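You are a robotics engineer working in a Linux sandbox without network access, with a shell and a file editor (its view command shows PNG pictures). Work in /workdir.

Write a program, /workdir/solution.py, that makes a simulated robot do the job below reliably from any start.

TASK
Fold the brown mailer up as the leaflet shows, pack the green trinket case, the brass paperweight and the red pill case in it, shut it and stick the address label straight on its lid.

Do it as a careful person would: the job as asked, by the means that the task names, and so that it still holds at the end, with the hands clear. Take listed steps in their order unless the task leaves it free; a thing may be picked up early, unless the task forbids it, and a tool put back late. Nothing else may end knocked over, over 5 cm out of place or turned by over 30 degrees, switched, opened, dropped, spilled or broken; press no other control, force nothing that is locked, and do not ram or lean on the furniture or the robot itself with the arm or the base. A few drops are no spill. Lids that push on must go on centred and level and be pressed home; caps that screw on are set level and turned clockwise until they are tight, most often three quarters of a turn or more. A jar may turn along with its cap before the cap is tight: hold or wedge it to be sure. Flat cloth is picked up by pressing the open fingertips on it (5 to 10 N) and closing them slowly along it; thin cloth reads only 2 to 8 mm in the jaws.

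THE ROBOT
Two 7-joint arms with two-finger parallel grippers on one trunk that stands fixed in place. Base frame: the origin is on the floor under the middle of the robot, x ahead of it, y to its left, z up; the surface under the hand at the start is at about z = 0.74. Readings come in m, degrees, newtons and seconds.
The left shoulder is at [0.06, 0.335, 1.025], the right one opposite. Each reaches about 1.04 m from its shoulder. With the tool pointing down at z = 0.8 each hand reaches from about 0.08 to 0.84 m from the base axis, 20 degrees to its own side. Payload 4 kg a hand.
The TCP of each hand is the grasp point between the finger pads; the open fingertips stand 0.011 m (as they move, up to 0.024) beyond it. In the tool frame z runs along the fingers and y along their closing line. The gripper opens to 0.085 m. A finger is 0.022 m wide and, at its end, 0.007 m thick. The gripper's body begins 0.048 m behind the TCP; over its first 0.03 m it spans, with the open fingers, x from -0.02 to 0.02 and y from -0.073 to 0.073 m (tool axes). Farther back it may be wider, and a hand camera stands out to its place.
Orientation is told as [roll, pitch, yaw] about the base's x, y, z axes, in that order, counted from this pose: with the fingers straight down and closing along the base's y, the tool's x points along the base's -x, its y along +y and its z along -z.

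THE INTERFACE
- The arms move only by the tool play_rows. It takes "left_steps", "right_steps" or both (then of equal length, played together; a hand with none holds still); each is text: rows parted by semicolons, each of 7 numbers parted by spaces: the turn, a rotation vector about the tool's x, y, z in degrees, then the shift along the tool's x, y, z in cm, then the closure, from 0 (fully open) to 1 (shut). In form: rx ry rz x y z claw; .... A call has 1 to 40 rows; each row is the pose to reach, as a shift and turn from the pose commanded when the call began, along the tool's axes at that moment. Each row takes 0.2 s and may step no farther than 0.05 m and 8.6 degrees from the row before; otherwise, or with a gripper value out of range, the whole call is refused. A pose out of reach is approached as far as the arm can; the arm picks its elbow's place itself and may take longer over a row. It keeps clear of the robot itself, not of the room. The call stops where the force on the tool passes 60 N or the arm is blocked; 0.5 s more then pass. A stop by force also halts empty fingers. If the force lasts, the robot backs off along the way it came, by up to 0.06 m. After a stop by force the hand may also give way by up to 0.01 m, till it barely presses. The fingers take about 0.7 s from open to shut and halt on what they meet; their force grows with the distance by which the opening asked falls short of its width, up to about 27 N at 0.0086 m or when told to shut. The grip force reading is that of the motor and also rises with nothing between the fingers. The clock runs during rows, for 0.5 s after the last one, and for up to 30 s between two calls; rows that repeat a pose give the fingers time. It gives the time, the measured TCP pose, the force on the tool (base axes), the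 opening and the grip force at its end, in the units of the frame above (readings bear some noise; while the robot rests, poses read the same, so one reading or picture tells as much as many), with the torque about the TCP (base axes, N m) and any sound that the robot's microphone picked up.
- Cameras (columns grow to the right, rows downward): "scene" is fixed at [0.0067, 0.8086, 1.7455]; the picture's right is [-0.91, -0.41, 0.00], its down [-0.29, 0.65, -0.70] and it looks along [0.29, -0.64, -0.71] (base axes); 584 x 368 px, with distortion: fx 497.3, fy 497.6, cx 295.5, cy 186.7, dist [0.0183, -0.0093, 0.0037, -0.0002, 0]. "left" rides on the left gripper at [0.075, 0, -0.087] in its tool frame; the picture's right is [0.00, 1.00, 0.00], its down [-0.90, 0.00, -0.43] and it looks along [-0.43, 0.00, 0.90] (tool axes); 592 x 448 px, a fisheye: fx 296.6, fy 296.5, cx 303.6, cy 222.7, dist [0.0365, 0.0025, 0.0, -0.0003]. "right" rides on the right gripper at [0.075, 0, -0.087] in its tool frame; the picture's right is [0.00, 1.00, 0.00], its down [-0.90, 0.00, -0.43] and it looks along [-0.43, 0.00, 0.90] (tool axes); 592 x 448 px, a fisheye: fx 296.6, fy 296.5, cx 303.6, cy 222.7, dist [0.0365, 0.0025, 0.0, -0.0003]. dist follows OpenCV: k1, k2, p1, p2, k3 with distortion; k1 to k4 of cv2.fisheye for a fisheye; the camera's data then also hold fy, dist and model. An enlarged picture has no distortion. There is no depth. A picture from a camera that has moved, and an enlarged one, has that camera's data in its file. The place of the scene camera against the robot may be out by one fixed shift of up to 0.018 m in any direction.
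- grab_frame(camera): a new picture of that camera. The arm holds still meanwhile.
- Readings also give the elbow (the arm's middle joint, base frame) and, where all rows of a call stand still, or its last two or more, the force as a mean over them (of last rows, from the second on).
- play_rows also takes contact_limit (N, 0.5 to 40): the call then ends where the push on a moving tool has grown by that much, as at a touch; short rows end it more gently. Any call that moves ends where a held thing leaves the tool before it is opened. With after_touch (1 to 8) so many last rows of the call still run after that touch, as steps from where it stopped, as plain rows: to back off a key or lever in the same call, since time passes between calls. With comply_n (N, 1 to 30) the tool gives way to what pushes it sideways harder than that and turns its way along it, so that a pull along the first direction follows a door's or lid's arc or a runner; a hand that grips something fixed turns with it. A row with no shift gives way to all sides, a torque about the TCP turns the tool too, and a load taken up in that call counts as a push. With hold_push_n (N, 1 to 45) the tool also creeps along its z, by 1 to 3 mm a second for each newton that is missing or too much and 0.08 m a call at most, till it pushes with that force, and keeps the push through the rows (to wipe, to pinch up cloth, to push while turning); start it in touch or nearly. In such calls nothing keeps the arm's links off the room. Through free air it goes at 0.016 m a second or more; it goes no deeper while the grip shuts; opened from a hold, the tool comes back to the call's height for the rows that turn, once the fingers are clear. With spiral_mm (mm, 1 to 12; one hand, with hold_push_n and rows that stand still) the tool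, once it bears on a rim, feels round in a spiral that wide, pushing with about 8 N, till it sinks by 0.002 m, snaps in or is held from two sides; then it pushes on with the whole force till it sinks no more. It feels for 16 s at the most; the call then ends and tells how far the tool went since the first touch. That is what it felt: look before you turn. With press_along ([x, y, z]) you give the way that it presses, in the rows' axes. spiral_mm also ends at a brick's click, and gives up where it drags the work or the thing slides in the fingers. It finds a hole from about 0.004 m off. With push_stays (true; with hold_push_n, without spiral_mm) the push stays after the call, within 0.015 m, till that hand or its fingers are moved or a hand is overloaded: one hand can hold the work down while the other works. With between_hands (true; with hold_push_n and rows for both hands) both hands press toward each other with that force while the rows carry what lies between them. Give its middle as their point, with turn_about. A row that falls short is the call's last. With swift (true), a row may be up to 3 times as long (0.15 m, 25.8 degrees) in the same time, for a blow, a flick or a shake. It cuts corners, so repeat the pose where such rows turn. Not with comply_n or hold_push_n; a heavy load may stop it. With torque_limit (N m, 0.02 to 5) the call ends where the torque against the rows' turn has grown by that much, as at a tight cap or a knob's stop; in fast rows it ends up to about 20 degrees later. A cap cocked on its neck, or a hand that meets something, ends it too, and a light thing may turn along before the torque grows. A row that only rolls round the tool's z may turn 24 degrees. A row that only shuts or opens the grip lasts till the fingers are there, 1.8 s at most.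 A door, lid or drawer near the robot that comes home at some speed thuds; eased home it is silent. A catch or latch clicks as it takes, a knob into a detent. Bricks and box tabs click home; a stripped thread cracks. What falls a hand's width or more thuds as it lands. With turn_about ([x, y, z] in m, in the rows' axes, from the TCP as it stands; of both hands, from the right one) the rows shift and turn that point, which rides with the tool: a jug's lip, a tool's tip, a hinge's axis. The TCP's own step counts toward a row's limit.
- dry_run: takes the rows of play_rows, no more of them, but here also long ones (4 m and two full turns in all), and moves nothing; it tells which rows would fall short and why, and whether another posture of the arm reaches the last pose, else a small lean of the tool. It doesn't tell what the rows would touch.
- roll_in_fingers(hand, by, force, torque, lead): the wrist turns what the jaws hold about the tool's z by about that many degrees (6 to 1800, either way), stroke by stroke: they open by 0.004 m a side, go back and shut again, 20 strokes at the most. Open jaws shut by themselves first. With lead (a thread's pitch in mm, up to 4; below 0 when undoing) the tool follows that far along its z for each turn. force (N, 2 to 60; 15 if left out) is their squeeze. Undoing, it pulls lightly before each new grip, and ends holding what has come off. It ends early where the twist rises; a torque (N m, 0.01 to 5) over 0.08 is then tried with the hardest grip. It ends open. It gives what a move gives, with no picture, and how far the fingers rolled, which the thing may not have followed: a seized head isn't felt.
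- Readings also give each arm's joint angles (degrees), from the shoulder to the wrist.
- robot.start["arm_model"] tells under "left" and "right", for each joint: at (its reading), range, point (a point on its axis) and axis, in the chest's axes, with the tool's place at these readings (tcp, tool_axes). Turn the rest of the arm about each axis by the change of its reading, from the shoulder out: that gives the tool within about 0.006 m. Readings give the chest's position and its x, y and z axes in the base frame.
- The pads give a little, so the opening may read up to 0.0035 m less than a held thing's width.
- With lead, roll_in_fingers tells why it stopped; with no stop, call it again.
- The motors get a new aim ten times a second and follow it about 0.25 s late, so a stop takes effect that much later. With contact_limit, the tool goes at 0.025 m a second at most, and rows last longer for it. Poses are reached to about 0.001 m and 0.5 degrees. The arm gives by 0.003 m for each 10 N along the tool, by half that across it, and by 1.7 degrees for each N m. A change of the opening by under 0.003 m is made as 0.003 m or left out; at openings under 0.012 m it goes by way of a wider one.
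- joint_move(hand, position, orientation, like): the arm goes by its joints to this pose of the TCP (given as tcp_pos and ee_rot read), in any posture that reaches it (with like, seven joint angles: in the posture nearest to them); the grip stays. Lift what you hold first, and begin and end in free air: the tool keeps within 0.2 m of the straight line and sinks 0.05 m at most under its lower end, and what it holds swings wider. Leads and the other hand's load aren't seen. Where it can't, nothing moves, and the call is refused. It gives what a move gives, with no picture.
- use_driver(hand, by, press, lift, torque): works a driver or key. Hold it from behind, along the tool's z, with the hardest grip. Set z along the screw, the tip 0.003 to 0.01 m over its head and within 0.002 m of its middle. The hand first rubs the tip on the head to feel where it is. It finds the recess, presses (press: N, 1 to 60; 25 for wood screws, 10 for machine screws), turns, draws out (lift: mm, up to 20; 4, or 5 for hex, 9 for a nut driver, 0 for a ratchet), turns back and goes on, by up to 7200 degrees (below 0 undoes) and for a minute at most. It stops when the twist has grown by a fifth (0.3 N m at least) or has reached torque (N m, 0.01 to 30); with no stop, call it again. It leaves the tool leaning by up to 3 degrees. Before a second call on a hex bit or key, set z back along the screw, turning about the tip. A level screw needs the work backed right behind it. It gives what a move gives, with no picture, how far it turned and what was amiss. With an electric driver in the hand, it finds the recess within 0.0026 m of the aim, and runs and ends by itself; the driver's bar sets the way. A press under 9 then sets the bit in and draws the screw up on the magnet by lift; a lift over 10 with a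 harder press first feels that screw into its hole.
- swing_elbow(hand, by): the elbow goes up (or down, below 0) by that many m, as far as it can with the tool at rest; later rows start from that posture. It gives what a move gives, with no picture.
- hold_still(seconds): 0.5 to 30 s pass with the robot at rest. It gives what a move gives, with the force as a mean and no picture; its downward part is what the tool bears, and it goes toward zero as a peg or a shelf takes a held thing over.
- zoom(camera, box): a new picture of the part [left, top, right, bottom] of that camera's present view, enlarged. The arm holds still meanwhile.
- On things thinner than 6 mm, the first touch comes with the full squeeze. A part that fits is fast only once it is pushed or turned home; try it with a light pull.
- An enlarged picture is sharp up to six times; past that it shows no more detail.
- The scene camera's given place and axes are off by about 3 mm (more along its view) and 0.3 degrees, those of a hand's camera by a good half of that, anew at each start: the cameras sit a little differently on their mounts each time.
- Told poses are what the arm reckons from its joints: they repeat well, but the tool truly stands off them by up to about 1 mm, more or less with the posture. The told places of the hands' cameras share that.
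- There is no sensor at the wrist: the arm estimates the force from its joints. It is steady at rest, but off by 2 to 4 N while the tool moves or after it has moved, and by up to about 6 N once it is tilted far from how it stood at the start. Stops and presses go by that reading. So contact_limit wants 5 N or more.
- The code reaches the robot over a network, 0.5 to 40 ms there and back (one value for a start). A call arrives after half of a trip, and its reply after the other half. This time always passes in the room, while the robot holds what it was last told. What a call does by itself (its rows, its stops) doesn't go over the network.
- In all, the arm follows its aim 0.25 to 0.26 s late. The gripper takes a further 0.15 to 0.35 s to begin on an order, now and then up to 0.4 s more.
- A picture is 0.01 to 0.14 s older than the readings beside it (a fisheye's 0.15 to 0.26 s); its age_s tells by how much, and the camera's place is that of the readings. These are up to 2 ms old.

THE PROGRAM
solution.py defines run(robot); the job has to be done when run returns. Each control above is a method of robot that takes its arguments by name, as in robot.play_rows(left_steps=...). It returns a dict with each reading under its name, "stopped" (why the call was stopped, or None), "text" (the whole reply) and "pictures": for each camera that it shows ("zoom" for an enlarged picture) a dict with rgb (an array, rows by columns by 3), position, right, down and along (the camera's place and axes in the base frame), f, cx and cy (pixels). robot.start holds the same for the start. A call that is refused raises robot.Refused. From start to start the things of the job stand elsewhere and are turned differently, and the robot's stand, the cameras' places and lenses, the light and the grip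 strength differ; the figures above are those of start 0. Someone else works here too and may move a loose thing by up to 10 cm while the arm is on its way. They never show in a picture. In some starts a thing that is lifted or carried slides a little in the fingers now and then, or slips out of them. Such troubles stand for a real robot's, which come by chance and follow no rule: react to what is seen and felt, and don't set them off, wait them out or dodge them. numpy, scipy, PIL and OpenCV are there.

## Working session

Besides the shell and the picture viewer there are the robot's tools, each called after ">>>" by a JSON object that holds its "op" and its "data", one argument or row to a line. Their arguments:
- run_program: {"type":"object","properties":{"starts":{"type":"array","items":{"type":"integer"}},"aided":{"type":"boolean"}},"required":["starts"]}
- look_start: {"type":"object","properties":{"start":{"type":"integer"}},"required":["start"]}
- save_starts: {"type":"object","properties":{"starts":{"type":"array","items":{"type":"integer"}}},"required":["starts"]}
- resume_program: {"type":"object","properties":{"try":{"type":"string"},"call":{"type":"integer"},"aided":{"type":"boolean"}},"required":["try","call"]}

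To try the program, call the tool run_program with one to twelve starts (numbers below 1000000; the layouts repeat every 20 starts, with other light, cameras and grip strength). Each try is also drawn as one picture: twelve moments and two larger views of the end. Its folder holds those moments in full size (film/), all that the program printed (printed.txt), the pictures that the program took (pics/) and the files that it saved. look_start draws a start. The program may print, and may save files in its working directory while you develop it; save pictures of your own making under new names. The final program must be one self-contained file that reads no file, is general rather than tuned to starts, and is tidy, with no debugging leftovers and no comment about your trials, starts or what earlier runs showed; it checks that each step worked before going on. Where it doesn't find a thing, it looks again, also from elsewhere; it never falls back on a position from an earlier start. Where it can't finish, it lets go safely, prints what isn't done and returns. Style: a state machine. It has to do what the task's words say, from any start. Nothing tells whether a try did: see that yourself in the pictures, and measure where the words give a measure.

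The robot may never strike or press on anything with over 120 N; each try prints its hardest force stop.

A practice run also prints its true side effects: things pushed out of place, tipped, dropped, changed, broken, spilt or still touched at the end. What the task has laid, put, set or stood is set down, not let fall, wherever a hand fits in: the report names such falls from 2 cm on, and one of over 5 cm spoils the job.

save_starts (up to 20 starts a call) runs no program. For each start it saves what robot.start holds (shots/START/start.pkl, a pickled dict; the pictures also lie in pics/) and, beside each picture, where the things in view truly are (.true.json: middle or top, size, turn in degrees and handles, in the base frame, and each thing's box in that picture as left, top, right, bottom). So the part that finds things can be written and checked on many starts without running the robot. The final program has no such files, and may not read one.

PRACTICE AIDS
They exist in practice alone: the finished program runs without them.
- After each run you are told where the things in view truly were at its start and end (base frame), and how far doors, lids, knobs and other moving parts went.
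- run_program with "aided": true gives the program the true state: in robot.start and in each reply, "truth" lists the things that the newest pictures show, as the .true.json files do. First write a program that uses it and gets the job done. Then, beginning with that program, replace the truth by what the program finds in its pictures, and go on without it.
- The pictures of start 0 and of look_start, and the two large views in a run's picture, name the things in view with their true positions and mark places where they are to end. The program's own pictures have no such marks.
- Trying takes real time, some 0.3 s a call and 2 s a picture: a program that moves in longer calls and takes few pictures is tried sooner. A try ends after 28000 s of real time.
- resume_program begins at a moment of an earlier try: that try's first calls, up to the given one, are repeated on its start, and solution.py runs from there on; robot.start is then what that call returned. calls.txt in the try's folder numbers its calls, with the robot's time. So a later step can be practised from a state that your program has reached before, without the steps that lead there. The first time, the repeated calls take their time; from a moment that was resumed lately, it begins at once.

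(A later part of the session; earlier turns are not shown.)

```bash
cd /workdir; sed -n 381,740p dev/job.py; cat dev/hooks.py dev/dbg.py dev/build.py
```

```text
    def back_wall(self):
        spot = touching(vec(-83, -18, CARD / 2), Z, leaning(-1, 45))
        foot, start = wall_axes(1, 0)[0], self.mailer["back wall"]

        def holding(angle, bend, opening=0.0):
            grip = vec(WING_HINGE + 29 * cos(bend), WING_MIDDLE + 1, CARD / 2 + 29 * sin(bend))
            return Pose(grip, leaning(1, 90 - bend, Y), opening).turned(foot, X, angle)

        def rising(*angles):
            return [holding(a, 40 - 0.45 * a) for a in angles if a > start]

        wide = holding(start, 40 - 0.45 * start, 32)
        self.approach({"left": spot.moved(80 * Z), "right": wide.back(65)})
        self.press_down("left", spot, 22)
        self.move({"right": [wide, wide.opened(0), wide.opened(0)]}, 100)
        if not 0.8 < self.arms.width("right") < 6:
            raise Trouble("the wing is not in the fingers")
        self.expect({"back wall": 86, "lid": 0, "right wing": 0, "left back ear": -25, "right back ear": -25})
        self.move({"right": rising(20, 40, 60, 80, 104)}, 110)
        clear = spot.moved(5 * Z).back(115)
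        self.move({"left": [spot.moved(5 * Z), clear]}, 180)

        def at(angle, press=0.0):
            foot, up, out = wall_axes(1, angle)
            return touching(foot - 10 * X - 6 * Y + up * 47, out, leaning(-1, 15, Z), press)

        above = at(137).moved(vec(0, 10, 90))
        self.move({"right": rising(120, 137),
                   "left": [Pose(vec(-165, 20, 120), leaning(-1, 35, Z - Y)), Pose(vec(-150, 50, 140), leaning(-1, 25, Z))]}, 110)
        self.move({"left": [above, at(137, -6)]}, 160)
        self.set_crease({"left": at(159).moved(-11 * Z), "right": holding(152, -28)})
        self.move({"left": [at(137, -3), above], "right": [holding(137, -22)]}, 120)
        self.move({"left": Pose(vec(-175, 40, 130), leaning(-1, 30, Z))}, 200)
        free = holding(90, -3, 20)
        self.move({"right": [holding(120, -12), holding(104, -6), holding(90, -3), free, free, free.back(45), free.back(75)],
                   "left": [Pose(vec(-175, 10, 110), leaning(-1, 35, Z - Y)), self.ready(-1)]}, 140)
        self.travel({"right": self.ready(1).moved(25 * X)})
        self.look()
        self.require("back wall", 77)

    def fold_ear(self, side, end):
        """The finger sinks all the way, so that its drag keeps the wall upright."""
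        hand = HAND_OF[side]
        foot, up, out = wall_axes(end, 90)

        def at(angle, height, press=0.0):
            along = side * X * cos(angle) - out * sin(angle)
            normal = side * X * sin(angle) + out * cos(angle)
            return touching(foot + side * EAR_HINGE * X + up * height + along * 36, normal, leaning(side, 44), press)

        behind = Pose(vec(side * 124, end * 118, 30), leaning(side, 44))
        self.expect({"%s %s ear" % (hand, END_OF[end]): 86})
        self.move({hand: [Pose(behind.tip + vec(side * 50, 0, 35), leaning(side, 40, -Y - 0.3 * side * X)), behind]}, 160)
        self.move({hand: [at(a, 28 - 0.08 * a) for a in (-10, 10, 40, 65, 90, 110, 130)] + [at(150, 14, 1.5)]}, 120)
        self.arms.wait(SETTING_TIME - 1)
        self.move({hand: [at(120, 12), at(85, 8), Pose(vec(side * 135, end * 16, 12), behind.axes),
                          Pose(vec(side * 180, end * 14, 60), behind.axes)]}, 140)

    def ears(self, side):
        names = {end: "%s %s ear" % (HAND_OF[side], name) for end, name in END_OF.items()}
        self.hold_floor(-side)
        for end in (1, -1):
            if self.mailer[names[end]] < 55:
                self.fold_ear(side, end)
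        self.travel({HAND_OF[side]: self.ready(side)})
        self.look()
        for name in names.values():
            self.require(name, 55)

    def side_wall(self, side):
        hand = HAND_OF[side]
        outer, top, inner = (hand + name for name in (" outer wall", " wall top", " inner wall"))
        self.hold_floor(-side)
        if self.mailer[inner] < 20 and self.mailer[outer] < 15:
            self.approach({hand: Pose(vec(side * (SIDE_END + 15), 0, 70), leaning(side, 0))})
            self.expect({inner: 40})
            self.lift_edge(hand, vec(side * (INNER_HINGE - 2), 0, 0), side * X, SIDE_END - INNER_HINGE + 2, leaning(side, 0), 5, 78)
            self.look()
            self.require(inner, 18)

        def straddle(x, z, lean, opening=0.0, tilt=0.0):
            """The outer fingertip stands at x, z."""
            axes = turn(Y, side * lean) @ turn(X, tilt) @ leaning(side, 0)
            tip = vec(side * (x - cos(lean) * opening / 2), 22, z + sin(lean) * opening / 2)
            return Pose(tip, axes, opening).back(7 * sin(tilt))

        self.expect({(outer, top, inner): 90})
        self.move({hand: [straddle(242, 30, 12), straddle(236, 5, 25), straddle(205, 7, 36), straddle(190, 11, 50)]}, 90)
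        self.move({hand: [straddle(180, 36, 50), straddle(162, 60, 48)]}, 80)
        self.move({hand: [straddle(178, 47, 44, 35), straddle(174, 42, 44, 42), straddle(144, 42, 45, 42),
                          straddle(122, 43, 45, 36), straddle(106, 41, 46, 31)]}, 60)
        self.move({hand: [straddle(105, 41, 34, 25, 12), straddle(104.5, 39, 20, 22, 26), straddle(105, 30, 4, 18, PALM_TILT),
                          straddle(105.5, 20, 0, 14, PALM_TILT)]}, 40)
        axes = straddle(0, 0, 0, 0, PALM_TILT).axes
        self.arms.clicks = 0
        for depth, opening in ((14, 14), (14, 0), (14, 17), (18, 14), (18, 0), (18, 17)):
            self.move({hand: [Pose(vec(side * WALL_MIDDLE, 26, 12 - depth), axes, opening)] * 2}, 30)
            if self.arms.clicks >= 2:
                break
        free = Pose(vec(side * WALL_MIDDLE, 24, 24), axes, 24)
        self.move({hand: [free, free, free.moved(vec(0, -25, 60)), self.ready(side).opened(24)]}, 120)
        self.look()
        self.require(outer, 82)

    # Packing

    def pack(self, name):
        (x, y), tilt, push = PACKING[name]
        width = ITEM_SIZE[name][0]
        self.leave_floor()
        self.travel({"left": self.ready(-1).moved(vec(-20, 0, 20))})
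        frame, tilt = self.pick(name, (tilt,))
        held = item_grip(tilt).opened(width - 12)
        self.world_move({"right": frame.pose(held).moved(28 * Z)}, 120, carrying=True)
        self.world_travel({"right": self.box.pose(held.moved(vec(265, -25, 28)))}, 180, carrying=True)
        self.look()
        self.check_grip(name)
        self.move({"right": [held.moved(vec(*p)) for p in ((215, -25, 72), (x + 25, -20, 72), (x, y, 55), (x, y, CARD + 7))]},
                  150, carrying=True)
        free = self.box.local_pose(self.set_down(name, self.box.pose(held.moved(vec(x, y, CARD)))))
        if push:
            behind = free.moved(-np.sign(push) * (width / 2 + 15) * X).opened(0)
            self.move({"right": [free.moved(22 * Z)] + [behind.moved(22 * Z)] * 3 + [behind, behind.moved((np.sign(push) * 6 + push) * X), behind]}, 90)
            free = behind
        self.move({"right": [free.back(30), free.back(30).moved(vec(0, -15, 60)), self.ready(1).opened(free.opening)]}, 160)
        self.look()
        self.items.pop(name)
        self.packed.append(name)

    # Shutting

    def wing(self, side):
        hand, holder = HAND_OF[side], HAND_OF[-side]
        grip = Pose(vec(-side * WALL_MIDDLE, -18, 38), turn(X, 20) @ leaning(-side, 0), 32)
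        hinge = vec(side * WING_HINGE, HALF_DEPTH + 3, 106)

        def at(angle, radius=38.0):
            along = side * X * cos(angle) - Y * sin(angle)
            normal = side * X * sin(angle) + Y * cos(angle)
            return touching(hinge + along * radius - Y * 9 * cos(angle), normal, leaning(side, 58))

        self.approach({holder: grip.back(60), hand: self.ready(side).moved(side * 25 * X)})
        self.move({holder: grip}, 160)
        self.move({holder: [grip.opened(0)] * 3 + [grip.opened(0).moved(-4 * Z)]}, 40)
        self.watch()
        behind = at(0).moved(32 * Y)
        self.expect({hand + " wing": 100})
        self.move({hand: [behind.moved(vec(side * 55, -45, 25)), behind.moved(vec(side * 45, 0, 20)), behind]}, 180)
        self.move({hand: [at(a) for a in (0, 25, 50, 75, 100, 125, 150, 170)]}, 110)
        self.arms.wait(SETTING_TIME)
        self.move({hand: [at(140), at(105), at(85, 46), at(85, 72), self.lookout(side)]}, 140)
        grip = self.now(holder).opened(26)
        self.move({holder: [grip, grip, grip.back(55), self.lookout(-side)]}, 160)
        self.look()
        self.require(hand + " wing", 80)

    def shut_lid(self):
        rim = touching(vec(WALL_MIDDLE - 2.5, -20, WALL + CARD / 2), Z, leaning(1, 60))
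        self.approach({"right": rim.moved(30 * Z), "left": self.lookout(-1)})
        self.press_down("right", rim, 14)
        self.bend_flap()
        self.tuck_flap()
        self.move({"right": [rim.moved(25 * Z), self.ready(1)]}, 200)

    def bend_flap(self):
        def holding(lid, flap, opening=0.0):
            crease, _, along = lid_axes(lid, flap)
            return Pose(crease + 20 * along - 40 * X, aim(-along, X), opening)

        lean, bent = self.mailer["back wall"] + self.mailer["lid"] - 90, self.mailer["flap"]
        if bent > 50:
            return
        wide = holding(lean, bent, 50)
        self.travel({"left": Pose(vec(-150, 10, 250), leaning(-1, 10, X - Y), 50)})
        self.move({"left": [wide.back(42), wide]}, 180)
        self.move({"left": [wide.opened(0)] * 3})
        if not 0.8 < self.arms.width("left") < 6:
            raise Trouble("the flap is not in the fingers")
        self.expect({"flap": 64})
        self.move({"left": [holding(-2 - 0.2 * b, b) for b in (20, 40, 60, 80, 100, 114) if b > bent]}, 120)
        self.arms.wait(SETTING_TIME)
        free = holding(8, 72, 30)
        self.move({"left": [holding(-10, 95), holding(8, 72), free, free, free.back(50)]}, 120)

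    def tuck_flap(self):
        """One fingertip brings the lid down while the other keeps the flap bent in behind the front wall."""
        def on_lid(lid, inset, tilt, opening, press=0.0):
            crease, up, _ = lid_axes(lid, 0)
            line = vec(0, cos(tilt), sin(tilt))
            rear = crease - inset * up + (CARD / 2 - press) * vec(0, cos(lid), sin(lid)) - 20 * X
            return Pose(rear - line * opening / 2, aim(np.cross(line, X), X), opening)

        def cornering(lid, flap, radius, tilt):
            rise = CARD / 2 - (CARD / 2 * cos(flap) - radius * sin(flap))
            run = radius * cos(flap) + CARD / 2 * sin(flap)
            opening = rise / cos(lid - tilt)
            return on_lid(lid, opening * sin(lid - tilt) - run, tilt, opening, 2)

        first = on_lid(-6, 18, 0, 82)
        self.travel({"left": Pose(vec(-20, -30, 235), aim(-Z + 0.5 * Y, X), 60)})
        self.move({"left": [first.moved(65 * Z), first]}, 140)
        self.expect({"lid": 80, "flap": 97})
        self.move({"left": [on_lid(15, 18, 0, 78), on_lid(30, 17, 0, 76), on_lid(45, 15, 0, 72), on_lid(49, 14, 0, 55)]}, 90)
        for step in ((51, 80, 40, 7), (54, 95, 40, 15), (59, 109, 40, 22), (65, 110, 37, 24), (72, 106, 26, 24)):
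            self.move({"left": cornering(*step)}, 50)
        last = on_lid(84, 23, 36, 60, 2)
        self.move({"left": [on_lid(73, 30, 22, 56, 2), on_lid(78, 26, 34, 56, 2), last]}, 50)
        self.move({"left": [last.back(45), last.back(45).moved(vec(-90, 0, 50))]}, 140)

    def press_lid(self):
        spot = Pose(vec(0, -38, LID_TOP), leaning(1, 0))
        self.stand_by()
        self.look()
        self.require("lid", 70)
        self.move({"right": [spot.moved(60 * Z), spot.moved(18 * Z)]}, 200)
        self.move({"right": spot.moved(-7 * Z)}, 30)
        self.expect({"lid": 91, "flap": 89})
        self.move({"right": [spot.moved(40 * Z), self.ready(1)]}, 160)
        self.look()
        self.require("lid", 86)

    # The label

    def label_way(self):
        """Which hand takes the label, and at what swing, so that its wrist has room at both ends of the way."""
        def room(way):
            side, swing = way
            grip = label_grip(side, swing, 8)
            poses = [self.table.label.pose(grip.moved(LABEL_HEIGHT * Z)), self.table.label.pose(grip.back(30).moved(150 * Z))]
            poses.append(self.box.pose(label_grip(side, swing).turned(0 * X, X, -LABEL_SLOPE).moved(LABEL_SPOT + 20 * Z)))
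            wrists = [np.linalg.norm(wrist_offset(HAND_OF[side], p)) for p in poses]
            across = np.linalg.norm(wrist_offset(HAND_OF[-side], poses[0])[:2])
            return min(*wrists, 1000 - max(wrists), across, 300) - 0.3 * abs(swing - 45) - 5 * (side > 0)

        return max([(side, swing) for side in HAND_OF for swing in (30, 40, 50, 60)], key=room)

    def watch_label(self, hand):
        place = self.table.label.origin
        label = find_label(self.views([hand]), place[:2] - 170, place[:2] + 170)
        if label is None:
            raise Trouble("the label is not in sight")
        self.table.label = frame_of(label)
        return np.linalg.norm(self.table.label.origin - place)

    def take_label(self):
        side, swing = self.label_way()
        hand, helper = HAND_OF[side], HAND_OF[-side]
        grip = label_grip(side, swing, 8).moved(LABEL_HEIGHT * Z)
        wide = grip.opened(26)
        home = (SHOULDER[helper] - self.table.label.origin) * (1, 1, 0)
        distance = np.linalg.norm(home)
        spot = self.table.label.origin + unit(home) * np.clip(distance - 450, -60, max(40, distance - 790)) + 235 * Z
        watch = oriented(helper, spot, -Z - unit(home) * np.clip((distance - 450) / 600, -0.1, 0.5), 25, FULL_OPEN)
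        self.world_travel({helper: watch, hand: self.table.label.pose(wide.back(40).moved(100 * Z))})
        self.watch_label(helper)
        for _ in range(3):
            self.world_move({hand: [self.table.label.pose(wide.back(40).moved(h * Z)) for h in (30, 0)]})
            if self.watch_label(helper) < 10:
                break
        label, rear = self.table.label, vec(0, LABEL_LENGTH / 2, LABEL_HEIGHT)
        self.world_move({hand: [label.pose(p) for p in (wide.back(25), wide, grip, grip)]}, 100)
        peeled = grip.turned(rear, X, -15)
        self.world_move({hand: [label.pose(p) for p in (peeled, peeled.moved(vec(0, -8, 25)))]}, 30)
        self.world_move({hand: label.pose(peeled.moved(vec(0, -20, 75)))}, 100)
        self.label_hold = side, swing

    def stick_label(self):
        side, swing = self.label_hold
        hand, helper = HAND_OF[side], HAND_OF[-side]
        rear = vec(0, LABEL_LENGTH / 2, 0)
        grip = label_grip(side, swing)

        def sloping(height):
            return grip.turned(rear, X, -LABEL_SLOPE).moved(LABEL_SPOT + height * Z)

        def finger(x, y, z, lean=15):
            return Pose(LABEL_SPOT + vec(x, y, z), leaning(-side, lean))

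        self.travel({hand: sloping(50), helper: finger(-side * 70, 35, 135)}, 170)
        self.look()
        self.move({hand: sloping(14)}, 100)
        self.look()
        held = self.arms.measured(hand)
        plane = held.axes @ grip.axes.T, held.tip - held.axes @ grip.axes.T @ grip.tip
        guess = {"plane": plane, "x": 0.0, "y": 0.0, "yaw": 0.0}
        label, matched, _ = fit([v for v in self.seen if v.hand == helper], LABEL, guess, PLACE, (20, 12, 6, 4, 4))
        if matched < 0.5:
            raise Trouble("the label is not in the fingers")
        grip = Frame((label["x"], label["y"], 0), label["yaw"]).local_pose(grip)
        laid = grip.turned(vec(0, -28, 0), X, -LABEL_SLOPE).moved(LABEL_SPOT + vec(0, 2.5, 16))
        self.move({hand: [sloping(12), sloping(0), laid]}, 30)
        self.move({helper: [finger(-side * 8, 32, 50), finger(-side * 8, 32, 8)]}, 140)
        self.move({helper: finger(-side * 8, 32, -7)}, 30)
        self.move({hand: [laid.opened(12)] * 3 + [laid.opened(12).back(35)]}, 30)
        self.label_hold = None
        self.travel({hand: Pose(vec(side * 170, -50, 190), leaning(side, 30, Y))})
        self.move({helper: [finger(x, y, z, 0) for y in (32, 11, -11, -32) for x in (-18, 0, 18) for z in (6, -7, -7, 6)]}, 120)
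        self.travel({helper: finger(-side * 50, 10, 130)})

    # After a step has failed

    def recover(self, stage):
        if self.held:
            self.put_back()
        self.withdraw()
        self.untwist(75)
        if self.mailer is None:
            return
        try:
            if not self.label_hold:
                self.stand_by(self.lookout)
            self.look()
        except Trouble:
            self.look_from_above(430, 220, 340, 10, self.box.origin[1])
            self.look()
        if stage:
            self.make_room(stage)

    def give_up(self):
        if self.held:
            self.put_back()
        if self.label_hold:
            side, swing = self.label_hold
            low = label_grip(side, swing, 25).moved(LABEL_SPOT + 22 * Z)
            self.withdraw()
            self.travel({HAND_OF[side]: low.moved(60 * Z)})
            self.move({HAND_OF[side]: low}, 60)
            self.label_hold = None
        self.withdraw()


# Each state: its action and arguments, the stage whose work place it needs, and the next state.
STATES = {
    "find the things": (Job.survey, (), None, "lay the blank out"),
    "lay the blank out": (Job.make_room, ("flat",), None, "raise the front wall"),
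    "raise the front wall": (Job.front_wall, (), "flat", "lift a wing"),
    "lift a wing": (Job.lift_wing, (), "flat", "raise the back wall"),
    "raise the back wall": (Job.back_wall, (), "flat", "make room on the left"),
    "make room on the left": (Job.make_room, ("left side",), None, "fold the right ears in"),
    "fold the right ears in": (Job.ears, (1,), "left side", "fold the left ears in"),
    "fold the left ears in": (Job.ears, (-1,), "left side", "lock the left wall"),
    "lock the left wall": (Job.side_wall, (-1,), "left side", "make room on the right"),
    "make room on the right": (Job.make_room, ("right side",), None, "lock the right wall"),
    "lock the right wall": (Job.side_wall, (1,), "right side", "pack the trinket case"),
    "pack the trinket case": (Job.pack, (GREEN,), "right side", "pack the paperweight"),
    "pack the paperweight": (Job.pack, (BRASS,), "right side", "pack the pill case"),
    "pack the pill case": (Job.pack, (RED,), "right side", "fold the right wing"),
    "fold the right wing": (Job.wing, (1,), "right side", "fold the left wing"),
    "fold the left wing": (Job.wing, (-1,), "right side", "tuck the flap in"),
    "tuck the flap in": (Job.shut_lid, (), None, "press the lid home"),
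    "press the lid home": (Job.press_lid, (), None, "take the label"),
    "take the label": (Job.take_label, (), None, "stick the label on"),
    "stick the label on": (Job.stick_label, (), None, "done")}


class Dev(Job):
    """records every look, logs vision against truth, falls back on truth when GUIDE is set"""
    def __init__(self, robot):
        Job.__init__(self, robot); self.k = 0; self.T = {}; self.step = 0; self.tag = ''
        if RESUME:
            self.__dict__.update(loads(RESUME['self'])); robot.n = RESUME['n']; self.arms.command = self.__dict__.pop('cmd')
    def save(self):
        keep = {k: v for k, v in self.__dict__.items() if k not in ('robot', 'arms', 'seen')}; keep['cmd'] = self.arms.command
        pickle.dump(dict(n=self.robot.n, self=dumps(keep)), open('state_%d.pkl' % self.step, 'wb'))
    def views(self, hands=HANDS):
        self.robot.shots = []
        V = Job.views(self, hands); self.k += 1; self.T = {}
        for r in self.robot.shots: self.T.update({t['name']: t for t in r.get('truth') or []})
        pickle.dump(dumps(dict(tag=self.tag, hands=list(hands), reading={k: v for k, v in self.arms.reading.items() if k not in ('pictures', 'truth')}, T=self.T, lens=self.lens,
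            pics=[{**r['pictures'][h], 'rgb': cv2.imencode('.png', r['pictures'][h]['rgb'])[1]} for h, r in zip(hands, self.robot.shots)],
            mailer=self.mailer, unsure=self.unsure, items=self.items, table=self.table)), open('look_%03d.pkl' % self.k, 'wb'))
        return V
    def look(self):
        t = time.process_time(); unsure = [c[0] for c in self.unsure]; moved = 0; note = ''
        try: moved = Job.look(self)
        except Trouble:
            note = 'LOST'
            if not GUIDE: log(' %d LOST' % self.k); raise
            self.unsure = []
        m = self.T.get('brown mailer'); s = self.mailer
        if m:
            e = self.box.local(vec(*m['centre'])*1000)[:2]; ey = wrap(m['yaw']-s['yaw']); note += ' e%.0f,%.0f,%.0f' % (*e, ey)
            if m['tilt']: note += ' tilt%d' % m['tilt']
            if GUIDE and (np.abs(e).max() > 3.5 or abs(ey) > 2):
                s.update(x=m['centre'][0]*1000, y=m['centre'][1]*1000, yaw=m['yaw']); self.box = frame_of(s); note += ' GUIDED'; moved = 0
        for n in MAILER.creases:
            t = self.T.get('brown mailer ' + TRUE_NAME.get(n, n))
            if t and (n in unsure or abs(t['now']-s[n]) > 9):
                note += ' %s=%.0f/%.0f' % (short(n), t['now'], s[n])
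                if GUIDE and abs(t['now']-s[n]) > 9: s[n] = t['now']
            elif n in unsure: note += ' %s=?/%.0f' % (short(n), s[n])
        log(' %d%s%s' % (self.k, note.replace('-0,', '0,'), ' mv%.0f' % moved if moved > 4 else ''))
        return moved
    def check_grip(self, name):
        log(' w%.1f' % self.arms.width('right')); Job.check_grip(self, name)
    def pick(self, name, tilts):
        f, tilt = Job.pick(self, name, tilts); t = self.T.get(name)
        if t: log(' pick %s e%.0f,%.0f' % (name[:3], *f.local(vec(*t['centre'])*1000)[:2]))
        return f, tilt
    def pack(self, name):
        Job.pack(self, name)
        log(' in:' + ' '.join('%s(%.0f,%.0f,%.0f)' % (n[0], *self.box.local(vec(*self.T[n]['centre'])*1000)) for n in self.packed if n in self.T))
    def carry_along(self, goal, *a):
        log(' goal(%.0f,%.0f,%.0f)' % (*goal.origin[:2], goal.yaw)); Job.carry_along(self, goal, *a)
    def survey(self):
        Job.survey(self)
        log(' lens', np.array(list(self.lens.values())), 'edge', self.table.edge, 'leaf', self.table.leaflet[:, 0].min(initial=9999), 'items', len(self.items))


class Sim(Job):
    """kinematics only: no pictures"""
    tag = ''
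    def save(self): pass
    def views(self, hands=HANDS): return []
    def look(self): self.seen = []; self.unsure = []; return 0
    def survey(self):
        T = FAKE.T; F = lambda n: Frame((*vec(*T[n]['centre'][:2])*1000, TABLE), T[n]['yaw'])
        for side, hand in HAND_OF.items(): self.arms.jump(hand, Pose(vec(480, -side * 250, TABLE + 300), TOOL_DOWN), POSTURE)
        self.box = F('brown mailer'); self.mailer = blank = MAILER.lying(*self.box.origin[:2], self.box.yaw)
        self.look_from_above(430, 220, 340, 10)
        for inward in (10, 95): self.look_from_above(min(max(blank["x"] + 90, 470), 610), 185, 200, inward, blank["y"])
        self.table = Table(FAKE.edge, F('address label'), FAKE.leaflet); self.items = {n: F(n) for n in ITEM_SIZE}
        g = globals(); g['find_items'] = lambda v, k: dict(k); g['fit'] = lambda v, b, s, *a: (s, 1, {})
        self.arms.width = lambda h: self.arms.command[h].opening + 10 if self.arms.command[h].opening else 3
    def watch_label(self, hand): return 0
    def carry_along(self, goal, *a):
        FAKE.notes.append('(%.0f,%.0f,%.0f)' % (*goal.origin[:2], goal.yaw)); Job.carry_along(self, goal, *a)


def run(robot):
    if not FAKE: robot = Spy(robot)
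    J = (Sim if FAKE else Dev)(robot); names = list(STATES)
    i = 0 if FAKE else J.step; fails = {}; upset = False
    while i < min(len(names), LAST_STEP + 1):
        action, args, stage, nxt = STATES[names[i]]; J.tag = '%d%s' % (i, action.__name__[:6]); action = getattr(J, action.__name__)
        if FAKE: FAKE.tag = J.tag; FAKE.job = J; action(*args); i += 1; continue
        log('\n%s #%d t%.0f:' % (J.tag, robot.n, J.arms.reading['clock']))
        try:
            if upset: J.recover(stage); log(' RECOVERED')
            upset = False; action(*args); i = J.step = i + 1; J.save()
        except (Trouble, robot.Refused) as e:
            fails[i] = fails.get(i, 0) + 1; upset = True
            log(' TROUBLE', str(e)[:70]); snap(robot, 'trouble_%d_%d' % (i, fails[i]), ('scene', 'left', 'right'))
            if fails[i] >= 3: J.give_up(); return


import pickle, time, io
np.set_printoptions(precision=1, suppress=True, linewidth=200)
FAKE = None
TRUE_NAME = {'flap': 'tuck flap', 'left wing': 'left lid wing', 'right wing': 'right lid wing'}
def short(n): return {'lid': 'LID', 'flap': 'TF'}.get(n) or ''.join(w[0] for w in n.split())
class _P(pickle.Pickler):
    def persistent_id(s, o):
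        if type(o).__name__ in ('Pose', 'Frame', 'Table'): return (type(o).__name__, dumps(o.__dict__))
class _U(pickle.Unpickler):
    def persistent_load(s, p):
        o = object.__new__(globals()[p[0]]); o.__dict__.update(loads(p[1])); return o
def dumps(o): f = io.BytesIO(); _P(f).dump(o); return f.getvalue()
def loads(b): return _U(io.BytesIO(b)).load()
def snap(robot, name, cams=('scene',)):
    for c in cams: cv2.imwrite('%s_%s.png' % (name, c[0]), robot.grab_frame(camera=c)['pictures'][c]['rgb'][:, :, ::-1])
def log(*a):
    with open('log.txt', 'a') as f: print(*a, file=f, end='')
class Spy:
    def __init__(self, robot):
        self._r = robot; self.start = robot.start; self.Refused = robot.Refused; self.n = 0; self.shots = []
    def __getattr__(self, name):
        f = getattr(self._r, name)
        def call(**k):
            self.n += 1
            r = f(**k)
            if name == 'grab_frame': self.shots.append(r)
            else:
                with open('trace.txt', 'a') as t:
                    print(self.n, name[:4], 't%.0f' % r['clock'], *['%s%s F%s w%.1f q%s' % (h[0], np.int32(np.round(np.array(r[h+'_tcp_pos'])*1000)), np.int32(r[h+'_force']), r[h+'_gripper_width']*1000, ','.join('%.0f' % a for a in r[h+'_joint angles'])) for h in HANDS], file=t)
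            known = ('clock', 'left_', 'right_', 'chest', 'left joints', 'right joints', 'stops so far', 'taken')
            extra = [re.sub(r'stopped in row (\d+) \((.).*held thing.*', r'lost\2\1', l).replace('out of reach, approached as far as the arm can', 'OOR').replace(' (1 is at the shoulder)', '')[:130] for l in r['text'].split('\n') if not l.startswith(known)]
            if extra and name not in ('zoom', 'dry_run'): log(' {#%d %s}' % (self.n, '|'.join(extra)))
            return r
        return call
"""build.py [last=N] [from=RUN:STEP] [guide=1]"""
import sys, pickle, glob
o = dict(a.split('=') for a in sys.argv[1:])
res = None
if 'from' in o:
    r, st = o['from'].split(':'); d = sorted(glob.glob("/workdir/runs/%s*" % r))[0]
    res = pickle.load(open('%s/state_%s.pkl' % (d, st), 'rb'))
    print('resume', d.split('/')[-1], 'call', res['n'])
src = ''.join(open('/workdir/dev/%s.py' % n).read() for n in ('motion', 'shapes', 'vision', 'plan', 'job', 'dbg', 'hooks'))
open('/workdir/solution.py', 'w').write(src + '\nRESUME = %r\nLAST_STEP = %d\nGUIDE = %d\n' % (res, int(o.get('last', 99)), int(o.get('guide', 0))))
```

```bash
cd /workdir; python3 dev/build.py guide=1
```

```text
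(no output)
```

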